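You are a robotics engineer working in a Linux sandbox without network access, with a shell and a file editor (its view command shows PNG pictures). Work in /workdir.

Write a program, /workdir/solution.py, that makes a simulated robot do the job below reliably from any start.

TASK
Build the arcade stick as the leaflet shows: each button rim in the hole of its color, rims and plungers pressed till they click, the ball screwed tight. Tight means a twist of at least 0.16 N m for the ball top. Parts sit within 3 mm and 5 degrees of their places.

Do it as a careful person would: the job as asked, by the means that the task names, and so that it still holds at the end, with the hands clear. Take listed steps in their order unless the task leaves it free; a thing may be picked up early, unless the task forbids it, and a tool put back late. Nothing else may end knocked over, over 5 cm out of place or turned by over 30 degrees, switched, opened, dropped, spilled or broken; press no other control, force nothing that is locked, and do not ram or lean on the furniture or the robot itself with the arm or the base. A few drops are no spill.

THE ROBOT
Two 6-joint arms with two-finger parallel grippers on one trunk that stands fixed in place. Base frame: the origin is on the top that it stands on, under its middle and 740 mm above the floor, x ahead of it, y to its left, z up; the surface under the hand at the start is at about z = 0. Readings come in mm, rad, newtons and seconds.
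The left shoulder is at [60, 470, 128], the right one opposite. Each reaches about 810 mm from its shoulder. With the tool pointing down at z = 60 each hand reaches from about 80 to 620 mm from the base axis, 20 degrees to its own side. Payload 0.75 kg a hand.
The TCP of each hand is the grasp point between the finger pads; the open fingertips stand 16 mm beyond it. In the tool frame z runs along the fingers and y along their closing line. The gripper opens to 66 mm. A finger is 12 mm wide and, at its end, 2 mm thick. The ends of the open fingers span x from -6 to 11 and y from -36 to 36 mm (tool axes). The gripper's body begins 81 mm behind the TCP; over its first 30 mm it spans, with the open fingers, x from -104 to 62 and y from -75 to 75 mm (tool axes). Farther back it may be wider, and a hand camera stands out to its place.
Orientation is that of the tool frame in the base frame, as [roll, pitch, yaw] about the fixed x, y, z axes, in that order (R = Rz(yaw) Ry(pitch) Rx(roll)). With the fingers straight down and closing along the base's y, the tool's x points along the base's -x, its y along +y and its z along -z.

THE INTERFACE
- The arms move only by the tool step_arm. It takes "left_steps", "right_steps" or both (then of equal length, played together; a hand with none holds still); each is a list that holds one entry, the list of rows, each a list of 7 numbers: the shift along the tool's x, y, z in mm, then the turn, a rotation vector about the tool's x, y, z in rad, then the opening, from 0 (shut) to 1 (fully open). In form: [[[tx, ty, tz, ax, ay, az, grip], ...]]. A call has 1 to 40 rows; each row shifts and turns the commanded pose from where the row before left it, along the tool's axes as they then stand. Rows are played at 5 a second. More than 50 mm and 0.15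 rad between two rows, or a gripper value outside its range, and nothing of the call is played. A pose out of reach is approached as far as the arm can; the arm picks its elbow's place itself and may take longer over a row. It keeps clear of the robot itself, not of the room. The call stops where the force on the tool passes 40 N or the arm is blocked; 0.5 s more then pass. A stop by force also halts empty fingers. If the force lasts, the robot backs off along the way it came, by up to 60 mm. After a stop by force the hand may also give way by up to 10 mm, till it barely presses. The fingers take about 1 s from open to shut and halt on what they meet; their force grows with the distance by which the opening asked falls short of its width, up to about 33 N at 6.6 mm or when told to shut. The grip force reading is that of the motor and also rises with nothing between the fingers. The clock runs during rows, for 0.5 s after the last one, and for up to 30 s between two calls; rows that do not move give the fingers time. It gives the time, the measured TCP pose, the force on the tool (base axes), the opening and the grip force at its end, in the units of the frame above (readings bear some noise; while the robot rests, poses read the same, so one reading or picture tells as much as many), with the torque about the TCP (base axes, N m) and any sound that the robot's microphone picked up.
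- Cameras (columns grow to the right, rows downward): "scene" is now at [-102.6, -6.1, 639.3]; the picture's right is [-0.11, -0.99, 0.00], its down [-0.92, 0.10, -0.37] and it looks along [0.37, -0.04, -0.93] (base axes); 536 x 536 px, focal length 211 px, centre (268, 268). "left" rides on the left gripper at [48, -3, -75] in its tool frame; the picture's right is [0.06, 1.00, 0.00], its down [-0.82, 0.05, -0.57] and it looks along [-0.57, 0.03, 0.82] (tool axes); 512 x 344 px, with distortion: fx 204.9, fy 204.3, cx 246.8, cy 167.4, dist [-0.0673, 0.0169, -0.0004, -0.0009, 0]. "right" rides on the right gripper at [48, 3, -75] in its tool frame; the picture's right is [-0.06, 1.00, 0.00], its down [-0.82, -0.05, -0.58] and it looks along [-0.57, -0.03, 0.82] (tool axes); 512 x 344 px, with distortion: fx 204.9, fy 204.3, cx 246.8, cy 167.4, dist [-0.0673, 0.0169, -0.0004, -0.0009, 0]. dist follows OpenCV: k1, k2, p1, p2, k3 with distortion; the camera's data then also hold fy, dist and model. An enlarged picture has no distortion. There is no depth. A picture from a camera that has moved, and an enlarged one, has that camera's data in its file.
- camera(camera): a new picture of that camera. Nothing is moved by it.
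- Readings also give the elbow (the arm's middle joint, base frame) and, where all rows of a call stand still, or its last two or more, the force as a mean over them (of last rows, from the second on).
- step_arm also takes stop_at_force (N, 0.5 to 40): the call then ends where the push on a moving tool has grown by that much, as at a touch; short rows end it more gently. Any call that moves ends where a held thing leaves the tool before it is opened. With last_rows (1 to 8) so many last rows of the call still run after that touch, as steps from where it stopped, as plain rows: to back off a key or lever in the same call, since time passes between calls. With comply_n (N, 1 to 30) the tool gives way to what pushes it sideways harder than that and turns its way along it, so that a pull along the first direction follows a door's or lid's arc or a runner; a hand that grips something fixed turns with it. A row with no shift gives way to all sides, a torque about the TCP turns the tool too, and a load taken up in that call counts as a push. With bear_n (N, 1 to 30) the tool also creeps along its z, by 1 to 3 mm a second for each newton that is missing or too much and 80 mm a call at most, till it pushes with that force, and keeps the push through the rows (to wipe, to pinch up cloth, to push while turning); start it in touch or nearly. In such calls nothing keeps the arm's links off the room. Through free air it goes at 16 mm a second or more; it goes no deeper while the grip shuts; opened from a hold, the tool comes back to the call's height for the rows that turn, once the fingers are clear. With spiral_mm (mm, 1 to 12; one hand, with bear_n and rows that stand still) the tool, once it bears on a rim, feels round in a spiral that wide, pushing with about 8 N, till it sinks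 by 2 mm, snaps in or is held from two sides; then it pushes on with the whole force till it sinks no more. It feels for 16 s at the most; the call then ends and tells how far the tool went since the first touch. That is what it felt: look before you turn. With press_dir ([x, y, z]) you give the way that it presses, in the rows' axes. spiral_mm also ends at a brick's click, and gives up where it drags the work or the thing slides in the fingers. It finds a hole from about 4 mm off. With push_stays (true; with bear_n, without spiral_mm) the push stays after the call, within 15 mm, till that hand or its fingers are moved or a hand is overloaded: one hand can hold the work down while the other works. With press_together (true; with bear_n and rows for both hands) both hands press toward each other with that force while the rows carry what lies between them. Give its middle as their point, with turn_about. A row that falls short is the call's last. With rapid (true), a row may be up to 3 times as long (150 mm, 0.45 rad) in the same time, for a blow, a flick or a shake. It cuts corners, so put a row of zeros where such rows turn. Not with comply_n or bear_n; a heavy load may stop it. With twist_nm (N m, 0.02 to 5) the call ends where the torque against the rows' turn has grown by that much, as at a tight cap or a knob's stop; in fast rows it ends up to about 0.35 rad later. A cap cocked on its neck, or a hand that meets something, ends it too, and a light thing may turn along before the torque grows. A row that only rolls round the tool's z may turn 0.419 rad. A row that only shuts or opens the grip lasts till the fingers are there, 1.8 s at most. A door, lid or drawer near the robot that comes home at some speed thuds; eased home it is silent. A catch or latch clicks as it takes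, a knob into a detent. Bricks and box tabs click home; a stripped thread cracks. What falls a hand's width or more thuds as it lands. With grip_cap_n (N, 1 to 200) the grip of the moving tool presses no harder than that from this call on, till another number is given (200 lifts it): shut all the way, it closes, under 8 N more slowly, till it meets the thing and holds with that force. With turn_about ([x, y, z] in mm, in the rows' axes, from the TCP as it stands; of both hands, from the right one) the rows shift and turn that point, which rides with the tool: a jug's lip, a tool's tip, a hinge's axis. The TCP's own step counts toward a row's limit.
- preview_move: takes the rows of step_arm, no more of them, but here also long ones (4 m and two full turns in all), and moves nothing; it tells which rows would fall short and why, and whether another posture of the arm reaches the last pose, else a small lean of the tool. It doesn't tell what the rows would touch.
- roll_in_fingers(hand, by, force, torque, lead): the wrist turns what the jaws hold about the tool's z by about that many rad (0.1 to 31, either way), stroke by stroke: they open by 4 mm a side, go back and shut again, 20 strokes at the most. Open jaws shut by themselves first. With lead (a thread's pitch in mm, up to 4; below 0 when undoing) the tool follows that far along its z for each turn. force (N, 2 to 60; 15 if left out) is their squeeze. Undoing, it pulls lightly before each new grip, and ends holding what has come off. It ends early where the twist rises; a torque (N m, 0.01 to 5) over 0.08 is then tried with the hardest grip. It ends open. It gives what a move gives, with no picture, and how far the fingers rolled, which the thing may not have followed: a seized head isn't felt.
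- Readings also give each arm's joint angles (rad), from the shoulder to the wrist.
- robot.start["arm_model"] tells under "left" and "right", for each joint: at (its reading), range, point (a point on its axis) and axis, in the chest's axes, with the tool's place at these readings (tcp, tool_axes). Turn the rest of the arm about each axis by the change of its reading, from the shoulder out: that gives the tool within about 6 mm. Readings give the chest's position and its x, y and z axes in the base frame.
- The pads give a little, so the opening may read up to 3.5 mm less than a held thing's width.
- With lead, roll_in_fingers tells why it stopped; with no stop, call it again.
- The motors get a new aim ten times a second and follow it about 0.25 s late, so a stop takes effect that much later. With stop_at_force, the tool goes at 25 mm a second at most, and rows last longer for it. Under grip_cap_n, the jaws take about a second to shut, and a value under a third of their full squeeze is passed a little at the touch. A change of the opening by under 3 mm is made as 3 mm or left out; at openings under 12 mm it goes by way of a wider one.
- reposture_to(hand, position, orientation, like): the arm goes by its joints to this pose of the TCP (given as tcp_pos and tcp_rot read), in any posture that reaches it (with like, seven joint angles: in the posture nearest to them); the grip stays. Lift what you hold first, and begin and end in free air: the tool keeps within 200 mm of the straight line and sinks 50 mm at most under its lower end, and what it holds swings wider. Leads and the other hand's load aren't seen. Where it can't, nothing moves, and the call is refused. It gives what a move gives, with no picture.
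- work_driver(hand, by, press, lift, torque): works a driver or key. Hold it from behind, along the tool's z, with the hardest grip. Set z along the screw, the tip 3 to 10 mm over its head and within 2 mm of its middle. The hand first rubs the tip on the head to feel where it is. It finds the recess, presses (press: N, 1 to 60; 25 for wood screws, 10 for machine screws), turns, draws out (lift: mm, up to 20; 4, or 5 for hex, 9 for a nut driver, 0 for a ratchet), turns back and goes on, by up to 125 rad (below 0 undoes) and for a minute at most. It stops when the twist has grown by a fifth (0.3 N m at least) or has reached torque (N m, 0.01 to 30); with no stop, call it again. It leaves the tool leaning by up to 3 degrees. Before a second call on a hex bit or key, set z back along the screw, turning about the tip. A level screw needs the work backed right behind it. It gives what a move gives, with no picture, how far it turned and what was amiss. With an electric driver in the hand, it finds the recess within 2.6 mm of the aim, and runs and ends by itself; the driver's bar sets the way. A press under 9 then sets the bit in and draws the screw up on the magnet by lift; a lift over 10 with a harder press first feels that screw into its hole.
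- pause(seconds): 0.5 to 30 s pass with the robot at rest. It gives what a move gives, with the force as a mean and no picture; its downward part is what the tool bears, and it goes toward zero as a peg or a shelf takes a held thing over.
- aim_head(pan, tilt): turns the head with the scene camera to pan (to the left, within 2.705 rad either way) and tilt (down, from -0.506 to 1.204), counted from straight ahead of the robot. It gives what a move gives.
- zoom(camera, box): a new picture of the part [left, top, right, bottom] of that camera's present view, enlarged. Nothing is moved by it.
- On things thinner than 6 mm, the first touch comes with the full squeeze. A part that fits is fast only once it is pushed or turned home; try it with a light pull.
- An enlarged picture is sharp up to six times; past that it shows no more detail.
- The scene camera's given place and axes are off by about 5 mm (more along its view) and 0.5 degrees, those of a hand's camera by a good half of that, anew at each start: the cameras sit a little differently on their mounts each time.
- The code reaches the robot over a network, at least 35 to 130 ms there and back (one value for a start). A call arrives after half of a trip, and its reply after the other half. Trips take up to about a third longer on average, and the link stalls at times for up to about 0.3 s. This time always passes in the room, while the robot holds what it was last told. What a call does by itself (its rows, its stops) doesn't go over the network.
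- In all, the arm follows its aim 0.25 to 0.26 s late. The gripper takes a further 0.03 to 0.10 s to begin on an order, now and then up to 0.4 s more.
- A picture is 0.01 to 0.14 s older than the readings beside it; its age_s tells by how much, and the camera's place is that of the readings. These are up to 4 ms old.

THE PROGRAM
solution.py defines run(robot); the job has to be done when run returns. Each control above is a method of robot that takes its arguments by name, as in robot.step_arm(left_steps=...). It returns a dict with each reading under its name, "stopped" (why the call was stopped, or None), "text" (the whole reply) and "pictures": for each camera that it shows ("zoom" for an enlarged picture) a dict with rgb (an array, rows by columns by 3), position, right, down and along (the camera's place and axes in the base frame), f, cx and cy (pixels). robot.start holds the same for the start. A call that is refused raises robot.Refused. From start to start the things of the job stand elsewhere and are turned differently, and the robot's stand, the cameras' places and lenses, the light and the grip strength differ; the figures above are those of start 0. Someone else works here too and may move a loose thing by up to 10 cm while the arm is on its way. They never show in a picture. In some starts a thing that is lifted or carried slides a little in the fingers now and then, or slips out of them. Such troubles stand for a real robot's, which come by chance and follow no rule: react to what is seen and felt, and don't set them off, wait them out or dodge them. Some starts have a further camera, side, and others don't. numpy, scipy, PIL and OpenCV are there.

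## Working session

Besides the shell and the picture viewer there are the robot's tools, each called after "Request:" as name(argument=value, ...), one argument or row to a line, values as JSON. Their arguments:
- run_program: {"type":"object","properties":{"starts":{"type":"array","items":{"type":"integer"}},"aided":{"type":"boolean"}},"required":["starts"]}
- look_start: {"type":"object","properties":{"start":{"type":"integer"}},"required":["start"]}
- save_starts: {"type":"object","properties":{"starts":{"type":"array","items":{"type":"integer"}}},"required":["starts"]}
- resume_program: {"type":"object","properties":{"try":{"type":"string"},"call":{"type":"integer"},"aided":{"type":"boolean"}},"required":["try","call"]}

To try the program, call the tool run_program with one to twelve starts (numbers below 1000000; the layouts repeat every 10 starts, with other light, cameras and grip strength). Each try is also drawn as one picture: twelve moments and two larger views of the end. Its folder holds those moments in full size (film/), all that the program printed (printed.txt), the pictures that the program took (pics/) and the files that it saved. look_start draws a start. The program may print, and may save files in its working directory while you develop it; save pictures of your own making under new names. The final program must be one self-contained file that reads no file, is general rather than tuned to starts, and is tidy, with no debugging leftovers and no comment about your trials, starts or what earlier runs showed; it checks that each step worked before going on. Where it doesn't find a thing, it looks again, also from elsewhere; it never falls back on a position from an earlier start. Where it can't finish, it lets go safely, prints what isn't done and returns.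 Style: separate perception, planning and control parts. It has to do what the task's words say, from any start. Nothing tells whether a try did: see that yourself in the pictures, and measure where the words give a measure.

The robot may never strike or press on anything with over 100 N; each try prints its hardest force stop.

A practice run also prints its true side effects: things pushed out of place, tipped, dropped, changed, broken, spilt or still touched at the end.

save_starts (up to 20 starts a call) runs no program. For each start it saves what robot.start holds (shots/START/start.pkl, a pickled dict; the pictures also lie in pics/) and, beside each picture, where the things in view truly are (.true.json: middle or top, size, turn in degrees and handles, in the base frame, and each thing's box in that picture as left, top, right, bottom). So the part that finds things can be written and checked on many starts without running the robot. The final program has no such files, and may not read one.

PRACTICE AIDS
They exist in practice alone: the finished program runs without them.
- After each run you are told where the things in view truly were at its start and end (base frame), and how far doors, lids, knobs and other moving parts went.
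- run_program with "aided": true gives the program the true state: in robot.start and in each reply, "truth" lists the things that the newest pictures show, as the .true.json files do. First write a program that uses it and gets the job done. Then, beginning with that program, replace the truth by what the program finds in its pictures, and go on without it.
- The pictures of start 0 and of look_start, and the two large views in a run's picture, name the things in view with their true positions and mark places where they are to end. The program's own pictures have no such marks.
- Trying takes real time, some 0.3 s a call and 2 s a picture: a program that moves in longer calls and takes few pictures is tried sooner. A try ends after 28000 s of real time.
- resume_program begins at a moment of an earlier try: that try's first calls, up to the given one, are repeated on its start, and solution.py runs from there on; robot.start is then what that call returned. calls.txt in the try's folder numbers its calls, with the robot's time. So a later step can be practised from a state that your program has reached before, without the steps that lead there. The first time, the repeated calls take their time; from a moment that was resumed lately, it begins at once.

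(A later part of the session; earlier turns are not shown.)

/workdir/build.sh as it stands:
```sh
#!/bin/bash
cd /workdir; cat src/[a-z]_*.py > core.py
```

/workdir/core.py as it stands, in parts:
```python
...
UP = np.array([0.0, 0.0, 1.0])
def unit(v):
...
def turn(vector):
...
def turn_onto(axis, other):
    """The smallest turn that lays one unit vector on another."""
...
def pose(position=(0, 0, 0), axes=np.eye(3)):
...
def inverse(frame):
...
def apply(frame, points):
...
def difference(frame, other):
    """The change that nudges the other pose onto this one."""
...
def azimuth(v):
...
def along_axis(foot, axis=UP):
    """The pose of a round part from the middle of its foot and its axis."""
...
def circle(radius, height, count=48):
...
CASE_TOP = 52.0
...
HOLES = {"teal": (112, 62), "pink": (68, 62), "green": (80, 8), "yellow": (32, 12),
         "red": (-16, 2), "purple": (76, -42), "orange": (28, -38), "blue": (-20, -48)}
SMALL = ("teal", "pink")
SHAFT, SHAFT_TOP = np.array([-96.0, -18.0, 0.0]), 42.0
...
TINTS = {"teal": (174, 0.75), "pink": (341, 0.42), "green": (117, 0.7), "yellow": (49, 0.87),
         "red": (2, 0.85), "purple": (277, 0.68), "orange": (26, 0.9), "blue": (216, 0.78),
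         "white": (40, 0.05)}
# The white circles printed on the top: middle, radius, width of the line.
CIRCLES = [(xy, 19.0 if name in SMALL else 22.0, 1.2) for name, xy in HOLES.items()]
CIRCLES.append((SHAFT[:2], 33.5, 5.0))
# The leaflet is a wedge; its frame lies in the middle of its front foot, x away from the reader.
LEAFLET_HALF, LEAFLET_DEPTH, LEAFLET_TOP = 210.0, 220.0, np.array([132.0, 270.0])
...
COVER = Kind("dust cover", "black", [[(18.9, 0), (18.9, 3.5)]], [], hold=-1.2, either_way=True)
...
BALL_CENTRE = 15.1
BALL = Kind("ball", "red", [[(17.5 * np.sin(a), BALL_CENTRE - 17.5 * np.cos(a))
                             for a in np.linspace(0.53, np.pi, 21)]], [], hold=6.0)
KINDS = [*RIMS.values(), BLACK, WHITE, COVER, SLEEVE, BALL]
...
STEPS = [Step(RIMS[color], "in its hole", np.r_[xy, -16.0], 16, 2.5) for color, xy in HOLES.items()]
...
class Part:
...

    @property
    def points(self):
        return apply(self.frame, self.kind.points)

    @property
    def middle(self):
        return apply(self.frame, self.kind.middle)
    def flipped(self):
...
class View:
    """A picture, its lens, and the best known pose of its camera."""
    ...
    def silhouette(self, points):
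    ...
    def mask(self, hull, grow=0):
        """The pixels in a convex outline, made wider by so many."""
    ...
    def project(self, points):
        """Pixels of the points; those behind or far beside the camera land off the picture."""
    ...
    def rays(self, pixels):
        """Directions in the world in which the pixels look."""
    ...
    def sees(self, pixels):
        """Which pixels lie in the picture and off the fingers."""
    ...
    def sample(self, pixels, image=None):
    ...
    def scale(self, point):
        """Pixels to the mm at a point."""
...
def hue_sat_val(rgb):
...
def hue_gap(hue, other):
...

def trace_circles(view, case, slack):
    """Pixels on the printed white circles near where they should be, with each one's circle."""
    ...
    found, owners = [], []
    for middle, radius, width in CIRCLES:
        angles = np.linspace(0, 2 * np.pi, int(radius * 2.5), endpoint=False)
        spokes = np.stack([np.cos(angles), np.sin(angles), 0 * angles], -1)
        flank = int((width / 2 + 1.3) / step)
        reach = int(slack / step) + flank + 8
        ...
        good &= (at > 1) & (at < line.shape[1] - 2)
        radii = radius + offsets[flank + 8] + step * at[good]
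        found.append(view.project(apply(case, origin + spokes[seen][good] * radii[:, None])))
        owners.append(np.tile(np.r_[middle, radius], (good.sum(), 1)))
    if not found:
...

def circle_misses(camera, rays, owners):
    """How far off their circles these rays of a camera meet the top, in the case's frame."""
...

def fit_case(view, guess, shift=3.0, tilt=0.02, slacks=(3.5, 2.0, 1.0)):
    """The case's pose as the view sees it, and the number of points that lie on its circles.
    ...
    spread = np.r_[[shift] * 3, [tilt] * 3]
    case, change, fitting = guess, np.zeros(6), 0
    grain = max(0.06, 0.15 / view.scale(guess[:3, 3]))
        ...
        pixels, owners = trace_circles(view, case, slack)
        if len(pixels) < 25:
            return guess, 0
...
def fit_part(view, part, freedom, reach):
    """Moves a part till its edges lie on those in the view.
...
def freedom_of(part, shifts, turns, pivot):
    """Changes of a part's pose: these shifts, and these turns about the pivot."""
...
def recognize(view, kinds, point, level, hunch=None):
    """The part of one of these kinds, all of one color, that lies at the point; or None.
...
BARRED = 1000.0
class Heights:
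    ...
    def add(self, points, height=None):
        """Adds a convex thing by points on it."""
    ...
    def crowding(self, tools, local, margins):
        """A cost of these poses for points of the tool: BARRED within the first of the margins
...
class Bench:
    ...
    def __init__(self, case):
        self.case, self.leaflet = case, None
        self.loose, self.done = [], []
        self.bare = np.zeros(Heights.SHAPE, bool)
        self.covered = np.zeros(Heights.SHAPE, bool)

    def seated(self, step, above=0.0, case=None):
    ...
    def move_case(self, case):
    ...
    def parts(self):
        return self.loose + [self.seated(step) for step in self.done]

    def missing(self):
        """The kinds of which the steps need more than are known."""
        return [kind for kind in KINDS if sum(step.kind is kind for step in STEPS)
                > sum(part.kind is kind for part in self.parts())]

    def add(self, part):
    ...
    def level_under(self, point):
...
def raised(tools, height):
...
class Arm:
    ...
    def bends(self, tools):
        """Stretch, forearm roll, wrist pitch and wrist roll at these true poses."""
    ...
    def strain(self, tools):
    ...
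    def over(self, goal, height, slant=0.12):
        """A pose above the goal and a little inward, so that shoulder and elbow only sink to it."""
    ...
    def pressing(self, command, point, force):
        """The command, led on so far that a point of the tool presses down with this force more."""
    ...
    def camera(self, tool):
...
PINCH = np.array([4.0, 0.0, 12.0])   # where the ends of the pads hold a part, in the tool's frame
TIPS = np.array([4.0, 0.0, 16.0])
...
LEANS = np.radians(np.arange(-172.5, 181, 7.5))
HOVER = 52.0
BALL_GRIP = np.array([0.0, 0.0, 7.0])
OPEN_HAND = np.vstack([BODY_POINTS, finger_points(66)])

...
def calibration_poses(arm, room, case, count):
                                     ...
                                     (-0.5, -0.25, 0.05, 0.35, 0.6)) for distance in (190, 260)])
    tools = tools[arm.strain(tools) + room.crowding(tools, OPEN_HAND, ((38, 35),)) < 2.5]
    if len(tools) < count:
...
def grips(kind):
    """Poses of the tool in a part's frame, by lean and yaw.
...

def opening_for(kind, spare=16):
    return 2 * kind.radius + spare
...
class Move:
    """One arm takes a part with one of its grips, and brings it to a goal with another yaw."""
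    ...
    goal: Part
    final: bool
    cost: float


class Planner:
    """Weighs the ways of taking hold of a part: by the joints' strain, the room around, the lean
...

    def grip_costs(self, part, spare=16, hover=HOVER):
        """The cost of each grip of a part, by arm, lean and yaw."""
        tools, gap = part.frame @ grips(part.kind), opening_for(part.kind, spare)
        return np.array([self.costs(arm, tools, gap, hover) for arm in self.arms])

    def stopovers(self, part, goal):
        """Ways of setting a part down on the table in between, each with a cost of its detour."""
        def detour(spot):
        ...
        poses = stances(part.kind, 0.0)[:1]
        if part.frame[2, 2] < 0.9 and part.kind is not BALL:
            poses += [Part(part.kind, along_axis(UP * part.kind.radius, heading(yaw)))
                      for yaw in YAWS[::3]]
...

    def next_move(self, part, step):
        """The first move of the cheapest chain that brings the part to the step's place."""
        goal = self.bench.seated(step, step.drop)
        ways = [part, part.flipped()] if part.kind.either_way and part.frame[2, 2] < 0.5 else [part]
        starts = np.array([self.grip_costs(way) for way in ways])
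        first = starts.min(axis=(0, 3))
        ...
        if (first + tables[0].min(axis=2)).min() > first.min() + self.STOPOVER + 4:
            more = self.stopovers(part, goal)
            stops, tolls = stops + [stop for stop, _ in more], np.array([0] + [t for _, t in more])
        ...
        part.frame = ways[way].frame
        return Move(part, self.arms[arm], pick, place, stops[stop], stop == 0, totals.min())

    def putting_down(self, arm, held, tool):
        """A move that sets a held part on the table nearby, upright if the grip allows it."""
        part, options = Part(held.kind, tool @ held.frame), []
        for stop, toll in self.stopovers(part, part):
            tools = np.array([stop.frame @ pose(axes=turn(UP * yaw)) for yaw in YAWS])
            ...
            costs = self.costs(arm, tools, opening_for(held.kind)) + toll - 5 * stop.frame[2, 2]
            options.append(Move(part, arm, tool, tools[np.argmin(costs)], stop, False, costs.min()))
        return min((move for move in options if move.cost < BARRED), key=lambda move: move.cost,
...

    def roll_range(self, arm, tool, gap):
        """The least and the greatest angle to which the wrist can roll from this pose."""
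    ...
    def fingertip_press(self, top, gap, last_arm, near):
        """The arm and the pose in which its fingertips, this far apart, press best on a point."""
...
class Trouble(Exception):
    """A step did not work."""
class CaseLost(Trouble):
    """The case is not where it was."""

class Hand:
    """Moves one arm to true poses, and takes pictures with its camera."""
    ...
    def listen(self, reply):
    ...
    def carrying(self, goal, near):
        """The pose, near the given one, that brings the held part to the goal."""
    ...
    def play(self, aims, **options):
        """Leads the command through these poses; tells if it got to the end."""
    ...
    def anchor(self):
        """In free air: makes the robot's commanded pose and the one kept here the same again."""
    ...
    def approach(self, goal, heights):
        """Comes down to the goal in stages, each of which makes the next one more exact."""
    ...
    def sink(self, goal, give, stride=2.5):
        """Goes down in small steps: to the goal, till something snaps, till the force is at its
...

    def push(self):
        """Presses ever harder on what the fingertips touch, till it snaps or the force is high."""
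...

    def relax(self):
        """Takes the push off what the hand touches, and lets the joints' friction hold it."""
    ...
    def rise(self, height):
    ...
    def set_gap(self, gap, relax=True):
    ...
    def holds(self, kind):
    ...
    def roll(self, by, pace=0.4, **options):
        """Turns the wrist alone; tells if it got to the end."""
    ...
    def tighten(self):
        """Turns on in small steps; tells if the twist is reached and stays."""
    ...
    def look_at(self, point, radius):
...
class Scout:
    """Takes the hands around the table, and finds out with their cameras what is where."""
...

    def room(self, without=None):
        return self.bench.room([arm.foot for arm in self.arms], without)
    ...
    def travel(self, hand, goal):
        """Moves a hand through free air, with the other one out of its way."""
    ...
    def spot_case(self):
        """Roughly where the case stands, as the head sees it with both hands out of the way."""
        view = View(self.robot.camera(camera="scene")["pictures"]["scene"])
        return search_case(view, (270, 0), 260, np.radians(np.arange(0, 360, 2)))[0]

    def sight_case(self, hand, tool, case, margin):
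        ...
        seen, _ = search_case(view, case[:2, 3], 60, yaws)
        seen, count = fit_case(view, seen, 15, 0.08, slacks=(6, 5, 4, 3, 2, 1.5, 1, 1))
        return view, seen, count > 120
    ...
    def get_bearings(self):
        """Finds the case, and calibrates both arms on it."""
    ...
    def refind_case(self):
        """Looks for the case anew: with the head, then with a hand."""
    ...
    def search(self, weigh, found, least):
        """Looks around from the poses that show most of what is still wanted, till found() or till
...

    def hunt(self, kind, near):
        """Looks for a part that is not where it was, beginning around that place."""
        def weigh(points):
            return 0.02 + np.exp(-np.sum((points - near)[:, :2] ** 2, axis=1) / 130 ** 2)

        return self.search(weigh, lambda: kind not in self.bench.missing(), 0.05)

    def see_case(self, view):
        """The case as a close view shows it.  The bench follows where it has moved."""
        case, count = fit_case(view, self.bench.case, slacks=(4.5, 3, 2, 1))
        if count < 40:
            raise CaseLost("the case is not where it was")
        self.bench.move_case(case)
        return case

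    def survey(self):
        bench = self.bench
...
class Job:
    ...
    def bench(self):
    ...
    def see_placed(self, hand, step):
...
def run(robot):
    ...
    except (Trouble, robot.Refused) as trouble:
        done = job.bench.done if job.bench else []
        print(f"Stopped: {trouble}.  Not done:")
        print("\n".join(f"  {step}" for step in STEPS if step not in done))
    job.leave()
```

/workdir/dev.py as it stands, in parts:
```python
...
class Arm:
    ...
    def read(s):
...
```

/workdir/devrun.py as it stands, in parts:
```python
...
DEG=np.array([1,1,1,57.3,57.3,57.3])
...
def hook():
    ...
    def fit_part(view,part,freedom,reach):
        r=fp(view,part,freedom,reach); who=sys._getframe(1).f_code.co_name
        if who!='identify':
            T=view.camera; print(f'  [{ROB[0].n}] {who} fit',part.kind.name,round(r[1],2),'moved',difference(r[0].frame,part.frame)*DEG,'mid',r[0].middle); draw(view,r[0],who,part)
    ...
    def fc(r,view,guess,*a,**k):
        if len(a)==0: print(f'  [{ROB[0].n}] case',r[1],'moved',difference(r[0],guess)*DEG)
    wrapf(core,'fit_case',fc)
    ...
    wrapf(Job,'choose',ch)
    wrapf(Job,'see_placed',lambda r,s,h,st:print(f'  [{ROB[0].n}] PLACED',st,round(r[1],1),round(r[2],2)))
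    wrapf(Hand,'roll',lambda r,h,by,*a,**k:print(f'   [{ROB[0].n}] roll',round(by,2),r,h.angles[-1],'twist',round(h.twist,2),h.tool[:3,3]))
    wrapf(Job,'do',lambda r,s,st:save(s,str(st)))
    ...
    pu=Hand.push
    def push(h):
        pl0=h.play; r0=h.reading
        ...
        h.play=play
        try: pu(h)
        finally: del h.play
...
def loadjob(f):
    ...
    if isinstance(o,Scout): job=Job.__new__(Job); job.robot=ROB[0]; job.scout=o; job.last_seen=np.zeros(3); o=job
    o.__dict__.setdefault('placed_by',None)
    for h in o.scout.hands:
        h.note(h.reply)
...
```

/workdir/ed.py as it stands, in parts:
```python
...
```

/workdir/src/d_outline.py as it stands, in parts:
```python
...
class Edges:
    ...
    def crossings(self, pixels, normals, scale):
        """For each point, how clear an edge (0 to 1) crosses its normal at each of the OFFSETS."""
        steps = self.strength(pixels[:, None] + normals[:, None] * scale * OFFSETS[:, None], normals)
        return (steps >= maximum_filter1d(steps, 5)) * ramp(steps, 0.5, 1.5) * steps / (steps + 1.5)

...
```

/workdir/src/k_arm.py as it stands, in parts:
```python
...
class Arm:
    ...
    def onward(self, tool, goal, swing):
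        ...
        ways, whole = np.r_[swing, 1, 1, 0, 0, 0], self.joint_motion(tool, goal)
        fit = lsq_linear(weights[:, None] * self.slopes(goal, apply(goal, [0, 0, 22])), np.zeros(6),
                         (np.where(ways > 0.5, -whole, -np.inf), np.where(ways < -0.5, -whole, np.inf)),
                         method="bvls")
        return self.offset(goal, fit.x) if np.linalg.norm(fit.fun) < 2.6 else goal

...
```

View /workdir/a.png

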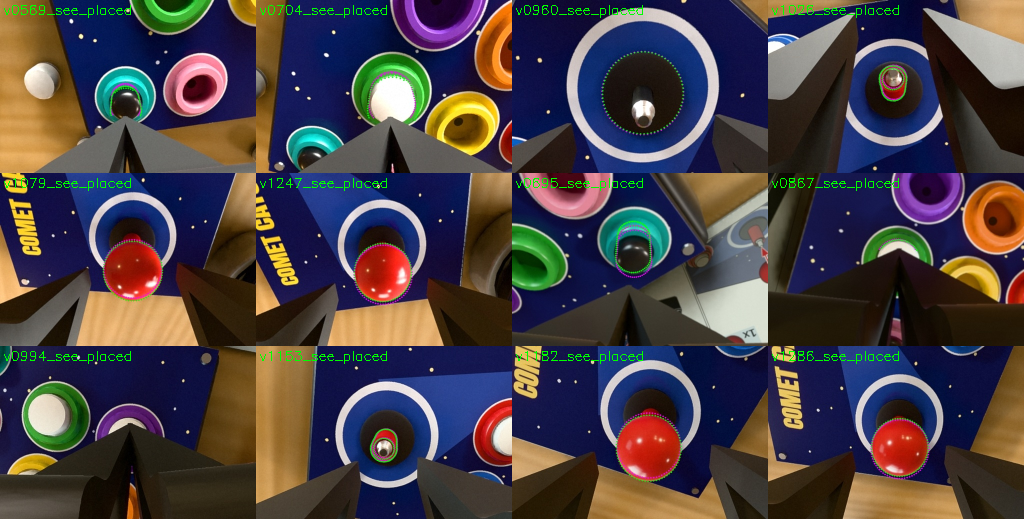

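```bash
cd /workdir && python3 - <<'EOF'
from ed import *
# --- G: colour check, priors
sub('b_kit.py','''# The white circles printed on the top: middle, radius, width of the line.
CIRCLES = [(xy, 19.0 if name in SMALL else 22.0, 1.2) for name, xy in HOLES.items()]
CIRCLES.append((SHAFT[:2], 33.5, 5.0))
''','''# The white circles printed on the top: middle, radius, width of the line, the color inside.
CIRCLES = [(xy, 19.0 if name in SMALL else 22.0, 1.2, name) for name, xy in HOLES.items()]
CIRCLES.append((SHAFT[:2], 33.5, 5.0, "blue"))
''')
sub('c_view.py','for middle, radius, width in CIRCLES:','for middle, radius, width, color in CIRCLES:')
sub('c_view.py','''        radii = radius + offsets[flank + 8] + step * at[good]
        found.append(view.project(apply(case, origin + spokes[seen][good] * radii[:, None])))
''','''        radii = radius + offsets[flank + 8] + step * at[:, None] - [0, *(width / 2 + INSIDE)]
        pixels = view.project(apply(case, origin + spokes[seen, None] * radii[..., None]))
        hue = hue_sat_val(view.sample(pixels[:, 1:]).mean(axis=1, keepdims=True))[0][:, 0]
        good &= hue_gap(hue, TINTS[color][0]) < 30
        found.append(pixels[good, 0])
''')
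sub('c_view.py','''def trace_circles(view, case, slack):''','''INSIDE = np.array([1.0, 1.5, 2.0])   # this far inside a circle's line, its color is looked at


def trace_circles(view, case, slack):''')
between('c_view.py','def fit_case(','    case, change, fitting','''def fit_case(view, guess, spread, slacks):
    """The case's pose as the view sees it, and the number of points that lie on its circles.

    Spread tells by how much the guess is likely to be shifted and turned about the camera."""
    eye, spread = view.camera[:3, 3], np.array(spread)
''')
sub('c_view.py','if len(pixels) < 25:','if len(pixels) < 18:')
sub('q_scout.py','fit_case(view, seen, 15, 0.08, slacks=(6, 5, 4, 3, 2, 1.5, 1, 1))','fit_case(view, seen, [15] * 3 + [0.08] * 3, (6, 5, 4, 3, 2, 1.5, 1, 1))')
sub('q_scout.py','''fit_case(view, self.bench.case, slacks=(4.5, 3, 2, 1))
        if count < 40:''','''fit_case(view, self.bench.case, (3, 3, 1.5, 0.008, 0.008, 0.02),
                               (4.5, 3, 2, 1))
        if count < 24:''')
sub('devrun.py',"if len(a)==0: print(f'  [{ROB[0].n}] case'","if a[0][0]<10: print(f'  [{ROB[0].n}] case'")
EOF
./build.sh; cat > t_case2.py <<'EOF'
import sys,glob,re
from devrun import *
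class Fake: start=None; Refused=Exception
ROB[0]=Fake()
import core
res=[]
for d in sorted(glob.glob('runs/029*')):
    L=open(d+'/out.txt').read()
    old={int(m.group(1)):(int(m.group(2)),np.array(m.group(3).split(),float)) for m in re.finditer(r'\[(\d+)\] case (\d+) moved \[(.*?)\]',L)}
    sts=sorted(int(f.split('/')[-1][:-4]) for f in glob.glob(d+'/st/*.pkl'))
    for f in sorted(glob.glob(d+'/v/*see_placed.pkl')):
        n=int(f.split('/')[-1][1:5]); st=max(s for s in sts if s<n)
        case=loadjob(f'{d}/st/{st}.pkl').bench.case
        v,p,g=loadview(f)
        c,cnt=fit_case(v,case,(3, 3, 1.5, 0.008, 0.008, 0.02),(4.5,3,2,1))
        c2,cnt2=fit_case(v,case,(3, 3, 3, 0.02, 0.02, 0.02),(4.5,3,2,1))
        seat=apply(inverse(c),g.frame[:3,3]); 
        worst=0
        for sh in ((48,4,0),(-48,-4,0),(4,50,0),(-4,-50,0),(44,-46,0),(-44,46,0),(20,0,0),(0,12,0),(8,0,0)):
            cs,k=fit_case(v,case@pose(sh),(3, 3, 1.5, 0.008, 0.008, 0.02),(4.5,3,2,1))
            if np.linalg.norm(apply(cs,seat)-g.frame[:3,3])>2: worst=max(worst,k)
        res.append((old[n][0],cnt,cnt2,worst,*np.abs(apply(c2,seat)-g.frame[:3,3])))
        if cnt<0.75*old[n][0] or cnt<50 or worst>=24: print(d[-3:],n,old[n][0],cnt,cnt2,'false',worst,difference(c,case)*DEG)
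r=np.array(res); print(len(r),np.percentile(r,[5,50,95],axis=0))
EOF
time python3 t_case2.py | tail -50
```

```text
106 911 128 128 128 false 40 [-0.   0.4 -0.1 -0.   0.1  0. ]
106 954 137 136 136 false 55 [-0.6 -0.2  0.   0.  -0.2 -0. ]
106 1033 158 158 158 false 43 [-0.  -0.   0.2  0.  -0.1  0. ]
106 1074 148 148 148 false 33 [ 0.1 -0.1 -0.   0.1 -0.1 -0. ]
106 1153 113 111 111 false 32 [-0.6  0.1 -0.8 -0.5  0.3  0.1]
106 1259 71 0 0 false 57 [0. 0. 0. 0. 0. 0.]
106 1286 64 0 0 false 57 [0. 0. 0. 0. 0. 0.]
107 279 134 134 134 false 27 [-0.   0.2 -0.3 -0.   0.2  0.1]
107 369 195 195 195 false 41 [-0.2  0.2  0.1  0.1  0.1  0.1]
108 247 138 138 138 false 30 [ 0.   0.1 -0.4  0.2 -0.1 -0. ]
108 291 185 182 182 false 49 [-0.  -0.1 -0.4  0.   0.  -0. ]
108 337 140 139 139 false 35 [-0.  -0.1 -0.4  0.3 -0.   0. ]
108 382 138 138 138 false 30 [ 0.1  0.  -0.1  0.1 -0.1 -0.1]
108 422 171 170 170 false 47 [-0.1 -0.2  0.  -0.2 -0.1  0. ]
108 463 107 107 107 false 47 [ 0.1  0.2 -0.2  0.1 -0.2 -0. ]
108 510 44 41 41 false 0 [-0.3  0.2 -0.9  0.2 -0.1  0. ]
109 306 195 195 195 false 44 [ 0.  -0.1 -0.4 -0.1 -0.  -0. ]
109 349 157 157 157 false 45 [-0.3  0.  -0.2 -0.2  0.   0. ]
109 392 104 104 104 false 30 [ 0.1 -0.2 -0.6 -0.1  0.1 -0. ]
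109 431 168 167 167 false 43 [-0.1 -0.1 -0.5 -0.   0.2 -0. ]
110 368 159 159 159 false 45 [-0.5 -0.4  0.3  0.2  0.  -0. ]
110 411 195 193 193 false 38 [ 0.7  0.2  0.2  0.3 -0.  -0. ]
111 247 133 131 131 false 27 [-0.1  0.1 -0.2 -0.1 -0.2  0. ]
111 288 161 159 159 false 49 [ 0.1 -0.2 -0.2 -0.   0.  -0. ]
111 415 142 142 142 false 52 [ 0.   0.1 -0.2 -0.1 -0.1  0.1]
111 460 145 145 145 false 43 [ 0.2 -0.3 -0.3  0.  -0.   0. ]
111 550 136 134 134 false 33 [-0.2 -0.1 -0.8 -0.1  0.2  0.2]
111 632 187 185 185 false 40 [-0.1 -0.2 -0.1 -0.2 -0.1  0. ]
111 672 158 158 158 false 41 [ 0.2  0.  -0.3  0.   0.1  0. ]
111 714 63 63 63 false 28 [-0.3  0.3 -0.1 -0.1 -0.1 -0.1]
111 759 168 163 163 false 42 [ 0.4 -0.1 -0.3  0.1  0.1  0.1]
111 888 129 130 129 false 28 [-0.2 -0.2 -0.9  0.5 -0.1 -0.1]
111 944 102 99 99 false 31 [-0.1  0.4 -0.6  0.3  0.   0.1]
111 955 86 79 79 false 24 [-0.2  0.2 -0.8  0.4 -0.1  0. ]
111 1167 87 81 81 false 24 [-0.1 -0.  -0.9  0.4 -0.1  0. ]
111 1209 90 82 82 false 24 [-0.1  0.2 -1.   0.4 -0.2  0. ]
111 1329 150 143 143 false 37 [ 0.2 -0.5 -0.4  0.1  0.   0.1]
111 1355 147 140 140 false 35 [-0.   0.2 -0.6  0.1  0.   0. ]
111 1380 152 142 142 false 36 [-0.1  0.2 -0.6  0.1  0.  -0. ]
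111 1401 150 142 142 false 35 [ 0.1 -0.1 -0.5  0.1  0.  -0. ]
111 1425 147 139 139 false 36 [-0.5  0.  -0.5  0.1  0.  -0. ]
111 1450 148 139 139 false 35 [ 0.5 -0.  -0.3  0.1  0.  -0. ]
111 1476 150 142 142 false 36 [-0.1  0.1 -0.5  0.1  0.  -0. ]
111 1497 149 141 141 false 36 [-0.2  0.  -0.4  0.1  0.  -0. ]
111 1518 148 142 142 false 36 [ 0.1 -0.1 -0.3  0.1  0.  -0. ]
111 1543 149 140 140 false 34 [ 0.   0.2 -0.4  0.2  0.  -0. ]
112 369 189 189 189 false 39 [ 0.5  0.2 -0.3  0.   0.   0. ]
183 [[ 59.   56.   56.    0.    0.    0.    0. ]
 [ 94.   93.   93.   22.    0.    0.    0. ]
 [186.9 185.9 185.9  49.    0.1   0.1   0. ]]Traceback (most recent call last):
  File "<stdin>", line 35, in <module>
  File "/workdir/ed.py", line 3, in sub
    s=open(f).read(); assert a in s,(f,a); assert n==0 or s.count(a)==1,(f,a,s.count(a)); open(f,'w').write(s.replace(a,b))
      ~~~~^^^
FileNotFoundError: [Errno 2] No such file or directory: '/workdir/src/devrun.py'

real	0m55.912s
user	0m55.620s
sys	0m0.297s
```

```bash
cd /workdir && python3 - <<'EOF'
from ed import *
sub('/workdir/devrun.py',"if len(a)==0: print(f'  [{ROB[0].n}] case'","if a[0][0]<10: print(f'  [{ROB[0].n}] case'")
EOF
cat > t_case2.py <<'EOF'
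import sys,glob,re
from devrun import *
class Fake: start=None; Refused=Exception
ROB[0]=Fake()
import core
def measure(v,c):
    px,ow=trace_circles(v,c,1.0)
    if len(px)<5: return 0,0,0
    cam=inverse(c)@v.camera; rays=v.rays(px)@v.camera[:3,:3]
    al=rays@cam[:3,:3].T; hits=cam[:2,3]-al[:,:2]*(cam[2,3]/al[:,2:]); d=hits-ow[:,:2]
    ok=np.abs(np.linalg.norm(d,axis=1)-ow[:,2])<3.5*max(.06,.15/v.scale(c[:3,3]))
    n=unit(d[ok]); vis=0
    for m,r,w,col in CIRCLES:
        vis+=v.sees(v.project(apply(c,np.r_[m,0]+circle(r,0,int(r*2.5))))).sum()
    return ok.sum(),np.linalg.eigvalsh(n.T@n)[0],ok.sum()/max(vis,1)
T=[];F=[]
for d in sorted(glob.glob('runs/029*')):
    sts=sorted(int(f.split('/')[-1][:-4]) for f in glob.glob(d+'/st/*.pkl'))
    case=None; last=None
    for f in sorted(glob.glob(d+'/v/*see_placed.pkl')):
        n=int(f.split('/')[-1][1:5]); st=max(s for s in sts if s<n)
        if st!=last: case=loadjob(f'{d}/st/{st}.pkl').bench.case; last=st
        v,p,g=loadview(f)
        c,cnt=fit_case(v,case,(3, 3, 1.5, 0.008, 0.008, 0.02),(4.5,3,2,1)); case=pose([*c[:2,3],CASE_TOP],turn(UP*azimuth(c[:3,0])))
        T.append(measure(v,c)); 
        if T[-1][1]<12 or T[-1][2]<0.55: print('true',d[-3:],n,np.round(T[-1],2).tolist())
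        seat=apply(inverse(c),g.frame[:3,3]); 
        for sh in ((48,4,0),(-48,-4,0),(4,50,0),(-4,-50,0),(44,-46,0),(-44,46,0),(20,0,0),(0,12,0),(8,0,0),(-5,5,0)):
            cs,k=fit_case(v,case@pose(sh),(3, 3, 1.5, 0.008, 0.008, 0.02),(4.5,3,2,1))
            if np.linalg.norm(apply(cs,seat)-g.frame[:3,3])>2 and k>=20: F.append(measure(v,cs))
np.set_printoptions(precision=2)
T=np.array(T);F=np.array(F)
print(len(T),np.percentile(T,[0,5,50,95],axis=0)); print(len(F),np.percentile(F,[5,50,95,100],axis=0))
EOF
time python3 t_case2.py | tail -40
```

```text
183 [[ 40.    12.41   0.62]
 [ 56.    22.12   0.65]
 [ 93.    40.92   0.83]
 [185.9   85.92   1.06]]
174 [[21.    7.03  0.14]
 [32.   13.84  0.23]
 [51.35 24.34  0.43]
 [60.   27.5   0.62]]
real	0m56.487s
user	0m56.529s
sys	0m0.108s
```

```bash
cd /workdir && python3 - <<'EOF'
from ed import *
sub('c_view.py','''        angles = np.linspace(0, 2 * np.pi, int(radius * 2.5), endpoint=False)
        spokes = np.stack([np.cos(angles), np.sin(angles), 0 * angles], -1)
''','''        spokes = circle(1, 0, int(radius * 2.5))
''')
sub('c_view.py','''def circle_misses(''','''def count_in_sight(view, case):
    """How many points trace_circles would find if only the fingers were in the way."""
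    return sum(view.sees(view.project(apply(case, np.r_[xy, 0] + circle(r, 0, int(r * 2.5))))).sum()
               for xy, r, _, _ in CIRCLES)


def circle_misses(''')
between('q_scout.py','    def see_case(','    def survey(','''    def see_case(self, hand, point, radius):
        """A close view around a point, and the case in it.  The bench follows where that moves."""
        view = hand.look_at(point, radius)
        if hand.held:
            view.hidden |= view.mask(view.silhouette(hand.load.points))
        spread = (3, 3, 1.5, 0.008, 0.008, 0.02)
        case, count = fit_case(view, self.bench.case, spread, (4.5, 3, 2, 1))
        if count < max(20, 0.42 * count_in_sight(view, case)):
            raise CaseLost("the case is not where it was")
        self.bench.move_case(case)
        return view, case

''')
sub('q_scout.py','''        view = View(self.robot.camera(camera="scene")["pictures"]["scene"])
''','''        reply = self.robot.camera(camera="scene")
        self.hands[0].listen(reply)
        view = View(reply["pictures"]["scene"])
''')
sub('q_scout.py','''    def room(self, without=None):''','''    @property
    def snaps(self):
        return sum(hand.snaps for hand in self.hands)

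    def room(self, without=None):''')
between('q_scout.py','    def hunt(','    def see_case(','''    def hunt(self, kind, near):
        """Looks for a part that is not known, beginning around the place where it may be.

        If that fails, looks again at the others of its color: one may have been mistaken."""
        def weigh(points):
            return 0.02 + np.exp(-np.sum((points - near)[:, :2] ** 2, axis=1) / 130 ** 2)

        def found():
            return kind not in self.bench.missing()

        if not self.search(weigh, found, 0.05):
            self.bench.loose = [part for part in self.bench.loose if part.kind.color != kind.color]
            self.search(weigh, found, 0.05)

''')
# bench: foreign parts
sub('f_bench.py','''        self.loose, self.done = [], []
''','''        self.loose, self.done = [], []
        self.useless = []   # things that look like parts, but that no hand can use
''')
sub('f_bench.py','''        return self.loose + [self.seated(step) for step in self.done]

    def missing(self):
        """The kinds of which the steps need more than are known."""
        return [kind for kind in KINDS if sum(step.kind is kind for step in STEPS)
                > sum(part.kind is kind for part in self.parts())]
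''','''        return self.loose + self.useless + [self.seated(step) for step in self.done]

    def missing(self):
        """The kinds of which the steps need more than are known."""
        return [kind for kind in KINDS if sum(step.kind is kind for step in STEPS)
                > sum(each.kind is kind for each in self.loose + self.done)]
''')
# planner
sub('m_plan.py','''    tools = tools[arm.strain(tools) + room.crowding(tools, OPEN_HAND, ((38, 35),)) < 2.5]''','''    tools = tools[arm.strain(tools) + room.crowding(tools, OPEN_HAND, ((38, 35),)) < 2.0]''')
sub('m_plan.py','''    def stopovers(self, part, goal):''','''    def stopovers(self, part, goal, lying):''')
sub('m_plan.py','''        if part.frame[2, 2] < 0.9 and part.kind is not BALL:
''','''        if lying and part.kind not in (BALL, COVER):
''')
sub('m_plan.py','more = self.stopovers(part, goal)','more = self.stopovers(part, goal, part.frame[2, 2] < 0.9)')
sub('m_plan.py','self.stopovers(part, part):','self.stopovers(part, part, True):')
sub('m_plan.py','''    def next_move(self, part, step):
        """The first move of the cheapest chain that brings the part to the step's place."""
''','''    def next_move(self, part, step, spare):
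        """The first move of the cheapest chain that brings the part to the step's place.

        To take it, the fingers open wider than it is by spare."""
''')
sub('m_plan.py','starts = np.array([self.grip_costs(way) for way in ways])','starts = np.array([self.grip_costs(way, spare) for way in ways])')
sub('m_plan.py','''        return Move(part, self.arms[arm], pick, place, stops[stop], stop == 0, totals.min())''','''        return Move(part, self.arms[arm], pick, place, stops[stop], totals.min(), stop == 0, spare)''')
sub('m_plan.py','''tools[np.argmin(costs)], stop, False, costs.min()))''','''tools[np.argmin(costs)], stop, costs.min()))''')
sub('m_plan.py','''    final: bool
    cost: float
''','''    cost: float
    final: bool = False
    spare: float = SPARE
''')
sub('m_plan.py','''def opening_for(kind, spare=16):''','''def opening_for(kind, spare=SPARE):''')
sub('m_plan.py','''def grip_costs(self, part, spare=16, hover=HOVER):''','''def grip_costs(self, part, spare=SPARE, hover=HOVER):''')
sub('m_plan.py','''HOVER = 52.0
''','''HOVER = 52.0
SPARE = 16.0   # by so much the open fingers stand wider than a part
''')
sub('m_plan.py','''    def roll_range(''','''    def ball_grip(self, ball):
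        """The arm and the upright pose in which its hand can best turn the ball on the shaft."""
        tools = ball.frame @ grips(BALL)[LEANS == 0][0]
        costs = [self.costs(arm, tools, opening_for(BALL, 12)) + 0.2 * abs(arm.bends(tools)[3] + 1.5)
                 for arm in self.arms]
        return self.cheapest(costs, tools)

    def cheapest(self, costs, tools):
        arm, k = np.unravel_index(np.argmin(costs), np.shape(costs))
        return (self.arms[arm], tools[k]) if np.min(costs) < BARRED else (None, None)

    def roll_range(''')
sub('m_plan.py','''                 for arm in self.arms]
        arm, k = np.unravel_index(np.argmin(costs), np.shape(costs))
        return (self.arms[arm], tools[k]) if np.min(costs) < BARRED else (None, None)
''','''                 for arm in self.arms]
        return self.cheapest(costs, tools)
''')
# hand
sub('p_hand.py','''class Hand:''','''class Stuck(Exception):
    """Trying again would not help."""


class Hand:''')
sub('p_hand.py','''    @property
    def load(self):''','''    @property
    def wrist(self):
        return self.arm.bends(self.tool)[3]

    @property
    def load(self):''')
between('p_hand.py','    def push(','    def relax(','''    def push(self, stride):
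        """Presses ever harder on what the fingertips touch, till it snaps or the force is high."""
        start, snaps = self.command, self.snaps
        for force in range(10, 70, stride):
            self.play([self.arm.pressing(start, TIPS, force)])
            if self.snaps > snaps or self.adrift or np.linalg.norm(self.force) > 32 + stride:
                break

''')
EOF
cat > src/r_job.py <<'EOF'


class Job:
    """Works through the steps of the leaflet."""

    # Where a part is tried if it does not go in: off the aim along the hand's view, and sideways.
    TRIES = ((0, 0), (-1.3, 0), (1.3, 0), (0, 1.2), (0, -1.2))

    def __init__(self, robot):
        self.robot = robot
        self.scout = Scout(robot)
        self.last_seen = np.array([250.0, 0.0, 0.0])
        self.placed_by = None   # the hand that has put the present part in its place, still loose
        self.snaps = 0          # how many had been heard before that
        self.presses = 0        # how often the part has been pressed since

    @property
    def bench(self):
        return self.scout.bench

    def hand_of(self, arm):
        return self.scout.hands[self.scout.arms.index(arm)]

    def planner(self, without=None):
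        return Planner(self.scout.arms, self.bench, without)

    def choose(self, step):
        """The best first move among the parts that would do for a step."""
        if step.kind in self.bench.missing():
            self.scout.hunt(step.kind, self.last_seen)
        parts = [part for part in self.bench.loose if part.kind is step.kind]
        if not parts:
            raise Stuck(f"no {step.kind.name} was found that a hand can use")
        for spare in (SPARE, 7):
            moves = [self.planner(part).next_move(part, step, spare) for part in parts]
            if any(moves):
                return min(filter(None, moves), key=lambda move: move.cost)
        self.bench.loose = [part for part in self.bench.loose if part not in parts]
        self.bench.useless += parts
        raise Trouble(f"no hand can bring the {step.kind.name} to its place")

    def pick(self, hand, move):
        """Looks at a part from close by, and takes it; False if it lies otherwise than planned."""
        part, kind = move.part, move.part.kind
        hand.gap = min(opening_for(kind, move.spare), hand.SPAN)
        self.scout.travel(hand, hand.arm.over(move.pick, HOVER))
        hand.approach(move.pick, [HOVER - 12])
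        view = hand.look_at(part.middle, kind.radius + 18)
        seen = recognize(view, [kind], part.middle, self.bench.level_under(part.middle), part)
        self.bench.loose.remove(part)
        self.last_seen = part.middle
        if seen is None or seen.kind is not kind:
            raise Trouble(f"the {kind.name} is not where it was")
        if kind.either_way and seen.frame[:3, 2] @ part.frame[:3, 2] < 0:
            seen = seen.flipped()
        if (np.linalg.norm(seen.middle - part.middle) > 12
                or seen.frame[:3, 2] @ part.frame[:3, 2] < 0.95):
            self.bench.add(seen)
            return False
        spin = turn_onto(part.frame[:3, 2], seen.frame[:3, 2])
        grip = pose(seen.middle - spin @ part.middle, spin) @ move.pick
        hand.approach(grip, (26, 14, 6, 0))
        hand.set_gap(0)
        if not hand.holds(kind):
            raise Trouble(f"the fingers missed the {kind.name}")
        frame = inverse(hand.tool) @ seen.frame
        hand.held = Part(kind, along_axis(frame[:3, 3] * [1, 0, 1], frame[:3, 2] * [1, 0, 1]))
        hand.rise(HOVER)
        return True

    def see_held(self, hand):
        """Measures how the part sits in the fingers."""
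        kind, tool, load = hand.held.kind, hand.tool, hand.load
        if hand.width < 2 * kind.radius - 7:
            raise Trouble(f"the {kind.name} slipped out")
        view = hand.look_at(load.middle, kind.radius + 12)
        x, y, z = tool[:3, :3].T
        fits = []
        for slid in (1, 2.5, 5):
            freedom = freedom_of(load, [2 * slid * x, 0.8 * y, 1.5 * slid * z],
                                 [0.05 * slid * y] * (kind is not BALL), apply(tool, PINCH))
            fits.append(fit_part(view, load, freedom, 1 + 3 * slid))
            if fits[-1][1] > 0.8:
                break
        part, share = max(fits, key=lambda fit: fit[1])
        if share > 0.55:
            hand.held = Part(kind, inverse(tool) @ part.frame)
        return share > 0.55

    def see_placed(self, hand, step):
        """The case, and how high above its seat the step's part is seen in it, if at all."""
        view, case = self.scout.see_case(hand, self.bench.seated(step, 10).middle, 50)
        guess = self.bench.seated(step, step.drop / 2, case)
        part, share = fit_part(view, guess, freedom_of(guess, np.diag([0.4, 0.4, 4]), [], UP), 5)
        height = apply(inverse(case), part.frame[:3, 3])[2] - step.seat[2]
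        return case, height if share > 0.5 else None

    def line_up(self, hand, step, near, off):
        """Brings the held part down to just over its place; gives the pose that would seat it."""
        side = unit(near[:3, 1] * [1, 1, 0])
        shift = pose(off[0] * np.cross(side, UP) + off[1] * side)
        for heights in ((16, 8), (4, 1.5)):
            if not self.see_held(hand):
                raise Trouble(f"the {step.kind.name} is not seen well in the fingers")
            mouth = self.bench.seated(step, step.entry).frame[:3, 3]
            _, case = self.scout.see_case(hand, mouth, 60)
            entry = shift @ hand.carrying(self.bench.seated(step, step.entry, case), near)
            if entry[:3, 2] @ near[:3, 2] < 0.96:
                raise Trouble(f"the {step.kind.name} has tipped in the fingers")
            hand.approach(entry, heights)
        return raised(entry, -step.entry)

    def insert(self, hand, step, move):
        """Leads the held part into its place, as far as it goes with little force."""
        hover = step.entry - step.drop + 42
        self.scout.travel(hand, hand.arm.over(move.place, hover))
        for off in self.TRIES:
            hand.approach(move.place, [hover - 14])
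            seat = self.line_up(hand, step, move.place, off)
            if step.kind is BALL:
                if hand.sink(seat, 4) < step.drop + 1.3:
                    return
            elif hand.sink(raised(seat, step.entry - 7), 10) < 2:
                hand.sink(raised(seat, step.drop), 6, stride=max(3, (step.entry - 7) / 6))
                return
            hand.relax()
            hand.rise(move.place[2, 3] + hover - hand.tool[2, 3])
            hand.anchor()
        raise Trouble(f"the {step.kind.name} does not go into its place")

    def release(self, hand, spare):
        part = hand.load
        hand.set_gap(opening_for(part.kind, spare))
        hand.held = None
        self.last_seen = part.middle
        hand.rise(HOVER)
        return part

    def set_down(self, hand, move):
        self.scout.travel(hand, hand.arm.over(move.place, HOVER))
        self.see_held(hand)
        tool = hand.carrying(move.goal, move.place)
        hand.approach(tool, (36, 20, 10, 4))
        hand.sink(raised(tool, -8), 3.5)
        self.bench.add(self.release(hand, SPARE))

    def place(self, step):
        """Makes one move with a part for the step: into its place, or to a stop on the way."""
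        move = self.choose(step)
        hand = self.hand_of(move.arm)
        if not self.pick(hand, move):
            return
        if not move.final:
            return self.set_down(hand, move)
        self.snaps, self.presses = self.scout.snaps, 0
        self.insert(hand, step, move)
        self.placed_by = hand
        if step.kind is BALL:
            hand.held = None
        else:
            self.release(hand, 8)

    def gone(self, step):
        self.placed_by = None
        return Trouble(f"the {step.kind.name} is not in its place")

    def press(self, step):
        """Presses with the fingertips on a part that sits in its place, till it clicks."""
        gap = 0 if step.kind.band else 2 * step.kind.radius - 7.5
        top = self.bench.seated(step, step.kind.height).frame[:3, 3]
        arm, tool = self.planner().fingertip_press(top, gap, self.placed_by.arm, self.placed_by.tool)
        if arm is None:
            raise Stuck(f"the fingertips do not reach the {step.kind.name}")
        hand = self.hand_of(arm)
        hand.gap = gap
        self.scout.travel(hand, hand.arm.over(tool, 38))
        hand.approach(tool, [26])
        _, case = self.scout.see_case(hand, top, 55)
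        tool = pose(self.bench.seated(step, step.kind.height, case).frame[:3, 3] - top) @ tool
        hand.approach(tool, (14, 8, 4))
        met = hand.sink(raised(tool, -8), 2.5, stride=3) > 2
        if met and self.scout.snaps == self.snaps:
            hand.push(5 * int(np.clip(self.presses, 1, 3)))
            self.presses += 1
        hand.relax()
        hand.rise(40)
        if self.scout.snaps == self.snaps:
            raise Trouble(f"the {step.kind.name} did not click") if met else self.gone(step)

    def check_on_shaft(self, step):
        hand = self.placed_by
        if np.linalg.norm(hand.tool[:2, 3] - self.bench.seated(step).middle[:2]) > 60:
            self.go_over_shaft(step)
        if self.see_placed(self.placed_by, step)[1] is None:
            raise self.gone(step)

    def go_over_shaft(self, step):
        arm, tool = self.planner().ball_grip(self.bench.seated(STEPS[-1], STEPS[-1].drop))
        if arm is None:
            raise Stuck("no hand gets over the shaft")
        hand = self.placed_by = self.hand_of(arm)
        hand.gap = opening_for(BALL, 12)
        self.scout.travel(hand, hand.arm.over(tool, HOVER))
        hand.approach(tool, [24])
        return hand

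    def grip_ball(self, hand, step):
        """From above, takes hold of the ball on the shaft; tells if it is seen to be far from home."""
        hand.anchor()
        case, height = self.see_placed(hand, step)
        ball = self.bench.seated(step, step.drop / 2 if height is None else height, case)
        axes = turn_onto(hand.tool[:3, 2], -case[:3, 2]) @ hand.tool[:3, :3]
        hand.approach(pose(apply(ball.frame, UP * BALL_CENTRE) - axes @ BALL_GRIP, axes), (12, 5, 0))
        hand.set_gap(0)
        if not hand.holds(BALL):
            raise self.gone(step) if height is None else Trouble("the fingers missed the ball")
        return height is not None and height > 3.5

    def screw(self, step):
        """Turns the ball down its thread stroke by stroke, and then tight."""
        hand, gap = self.placed_by, opening_for(BALL, 12)
        if hand.gap > 0:
            hand = self.go_over_shaft(step)
            self.grip_ball(hand, step)
        low, high = self.planner().roll_range(hand.arm, hand.tool, gap)
        for _ in range(int(75 / max(high - low, 1))):
            stopped = not hand.roll(high - hand.wrist, 0.2, twist_nm=0.12)
            hand.set_gap(gap)
            hand.roll(low - hand.wrist)
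            hand.rise(24)
            high_up = self.grip_ball(hand, step)
            if stopped and not high_up and hand.tighten():
                hand.set_gap(gap, relax=False)
                hand.rise(30)
                return
        raise Trouble("the ball does not get tight")

    def secure(self, step):
        """Makes a part fast that is in its place, and sure of that."""
        if step.kind is BALL:
            self.screw(step)
        elif step.where == "on the shaft":
            self.check_on_shaft(step)
        elif self.scout.snaps == self.snaps:
            self.press(step)

    def free_hands(self):
        """Takes the hands up from what they touch."""
        for hand in self.scout.hands:
            hand.play([hand.command] * 2)
            if hand.held and hand.width < 2 * hand.held.kind.radius - 7:
                self.last_seen, hand.held = hand.load.middle, None
            if not hand.held and hand.gap < hand.width - 2:
                hand.set_gap(hand.width + 12)
            if hand.tool[2, 3] < 135:
                hand.relax()
                hand.rise(min(150 - hand.tool[2, 3], HOVER))

    def put_down_all(self):
        for hand in filter(lambda hand: hand.held, self.scout.hands):
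            move = self.planner().putting_down(hand.arm, hand.held, hand.tool)
            if move is None:
                raise Stuck(f"there is no place to put the {hand.held.kind.name} down")
            self.set_down(hand, move)

    def do(self, step):
        trouble = None
        for _ in range(14):
            try:
                if trouble:
                    self.free_hands()
                    if isinstance(trouble, CaseLost):
                        self.scout.refind_case()
                    self.put_down_all()
                    trouble = None
                if not self.placed_by:
                    self.place(step)
                if self.placed_by:
                    self.secure(step)
                    self.bench.done.append(step)
                    self.placed_by = None
                    return
            except (Trouble, self.robot.Refused) as error:
                trouble = error
                print(f"{step}: {trouble}")
        raise Stuck("too many tries")

    def work(self):
        for tries_left in (3, 2, 1, 0):
            try:
                self.scout.get_bearings()
                self.scout.survey()
                break
            except (Trouble, self.robot.Refused) as trouble:
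                print(f"Looking around: {trouble}")
                if not tries_left:
                    raise Stuck("the table could not be surveyed") from trouble
        for step in STEPS:
            self.do(step)
            print(f"{step}: done")

    def leave(self):
        """Lets go of all, and takes the hands away from the work."""
        for act in (self.free_hands, self.put_down_all, self.scout.clear_view):
            with suppress(Trouble, Stuck, self.robot.Refused):
                act()
EOF
cat > src/z_run.py <<'EOF'


def run(robot):
    job = Job(robot)
    try:
        job.work()
    except Stuck as reason:
        print(f"Stopped: {reason}.  Not done:")
        print("\n".join(f"  {step}" for step in STEPS if step not in job.bench.done))
    job.leave()
EOF
head -5 src/p_hand.py | cat -A | head -3; tail -c 100 src/q_scout.py; ./build.sh; python3 -m pyflakes core.py 2>&1 | head; awk 'length>100{print FILENAME": "FNR": "length}' src/*.py
```

```text
$
$
# ----------------------------------------------------------------------------------------------$
n_case(points) - 0.9 * bench.is_bare(points),
                    lambda: not bench.missing(), 0.5)
python3.13: No module named pyflakes
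src/d_outline.py: 86: 101
src/k_arm.py: 112: 104
src/m_plan.py: 178: 101
src/r_job.py: 171: 101
src/r_job.py: 208: 103
src/r_job.py: 213: 101
```

```bash
cd /workdir && python3 - <<'EOF'
from ed import *
sub('r_job.py','''        if hand.gap > 0:
''','''        if hand.gap > 0 or not hand.holds(BALL):
''')
between('r_job.py','    def check_on_shaft(','    def go_over_shaft(','''    def check_on_shaft(self, step):
        """Makes sure that a part lies around the shaft: with a second look, if need be."""
        hand = self.placed_by
        near = np.linalg.norm(hand.tool[:2, 3] - self.bench.seated(step).middle[:2]) < 60
        if not near or self.see_placed(hand, step)[1] is None:
            if self.see_placed(self.go_over_shaft(), step)[1] is None:
                raise self.gone(step)

''')
sub('r_job.py','def go_over_shaft(self, step):','def go_over_shaft(self):')
sub('r_job.py','self.go_over_shaft(step)','self.go_over_shaft()')
sub('r_job.py','''        arm, tool = self.planner().fingertip_press(top, gap, self.placed_by.arm, self.placed_by.tool)
''','''        last = self.placed_by
        arm, tool = self.planner().fingertip_press(top, gap, last.arm, last.tool)
''')
sub('r_job.py','"""From above, takes hold of the ball on the shaft; tells if it is seen to be far from home."""','"""From above, takes hold of the ball on the shaft; tells if it is seen to be high up."""')
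sub('r_job.py','''        hand.approach(pose(apply(ball.frame, UP * BALL_CENTRE) - axes @ BALL_GRIP, axes), (12, 5, 0))
''','''        centre = apply(ball.frame, UP * BALL_CENTRE)
        hand.approach(pose(centre - axes @ BALL_GRIP, axes), (12, 5, 0))
''')
sub('m_plan.py','''        costs = [self.costs(arm, tools, opening_for(BALL, 12)) + 0.2 * abs(arm.bends(tools)[3] + 1.5)
                 for arm in self.arms]
''','''        costs = [self.costs(arm, tools, opening_for(BALL, 12))
                 + 0.2 * abs(arm.bends(tools)[3] + 1.5) for arm in self.arms]
''')
sub('k_arm.py','''        fit = lsq_linear(weights[:, None] * self.slopes(goal, apply(goal, [0, 0, 22])), np.zeros(6),
                         (np.where(ways > 0.5, -whole, -np.inf), np.where(ways < -0.5, -whole, np.inf)),
                         method="bvls")
''','''        bounds = np.where(ways > 0.5, -whole, -np.inf), np.where(ways < -0.5, -whole, np.inf)
        fit = lsq_linear(weights[:, None] * self.slopes(goal, apply(goal, [0, 0, 22])), np.zeros(6),
                         bounds, method="bvls")
''')
sub('d_outline.py','''        steps = self.strength(pixels[:, None] + normals[:, None] * scale * OFFSETS[:, None], normals)
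''','''        lines = pixels[:, None] + normals[:, None] * scale * OFFSETS[:, None]
        steps = self.strength(lines, normals)
''')
sub('z_run.py','''        print(f"Stopped: {reason}.  Not done:")
        print("\\n".join(f"  {step}" for step in STEPS if step not in job.bench.done))
''','''        done = job.bench.done if job.bench else []
        print(f"Stopped: {reason}.  Not done:")
        print("\\n".join(f"  {step}" for step in STEPS if step not in done))
''')
D='/workdir/devrun.py'
sub(D,"print(f'  [{ROB[0].n}] PLACED',st,round(r[1],1),round(r[2],2))","print(f'  [{ROB[0].n}] PLACED',st,r[1] and round(r[1],1))")
sub(D,"def push(h):","def push(h,stride):")
sub(D,"try: pu(h)","try: pu(h,stride)")
sub(D,"    o.__dict__.setdefault('placed_by',None)\n","    o.__dict__.setdefault('placed_by',None); o.__dict__.setdefault('snaps',0); o.__dict__.setdefault('presses',0); o.bench.__dict__.setdefault('useless',[])\n")
sub(D,"r[1],'moved',difference(r[0],guess)*DEG)","r[1],'of',count_in_sight(view,r[0]),'moved',difference(r[0],guess)*DEG)")
sub(D,"h.angles[-1],'twist'","round(h.wrist,2),'twist'")
sub(D,"if who!='identify':","if who not in ('identify',):")
EOF
./build.sh; python3 -c "import core"; awk 'length>100{print FILENAME": "FNR": "length}' src/*.py; cp full.py solution.py
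```

```text
(no output)
```

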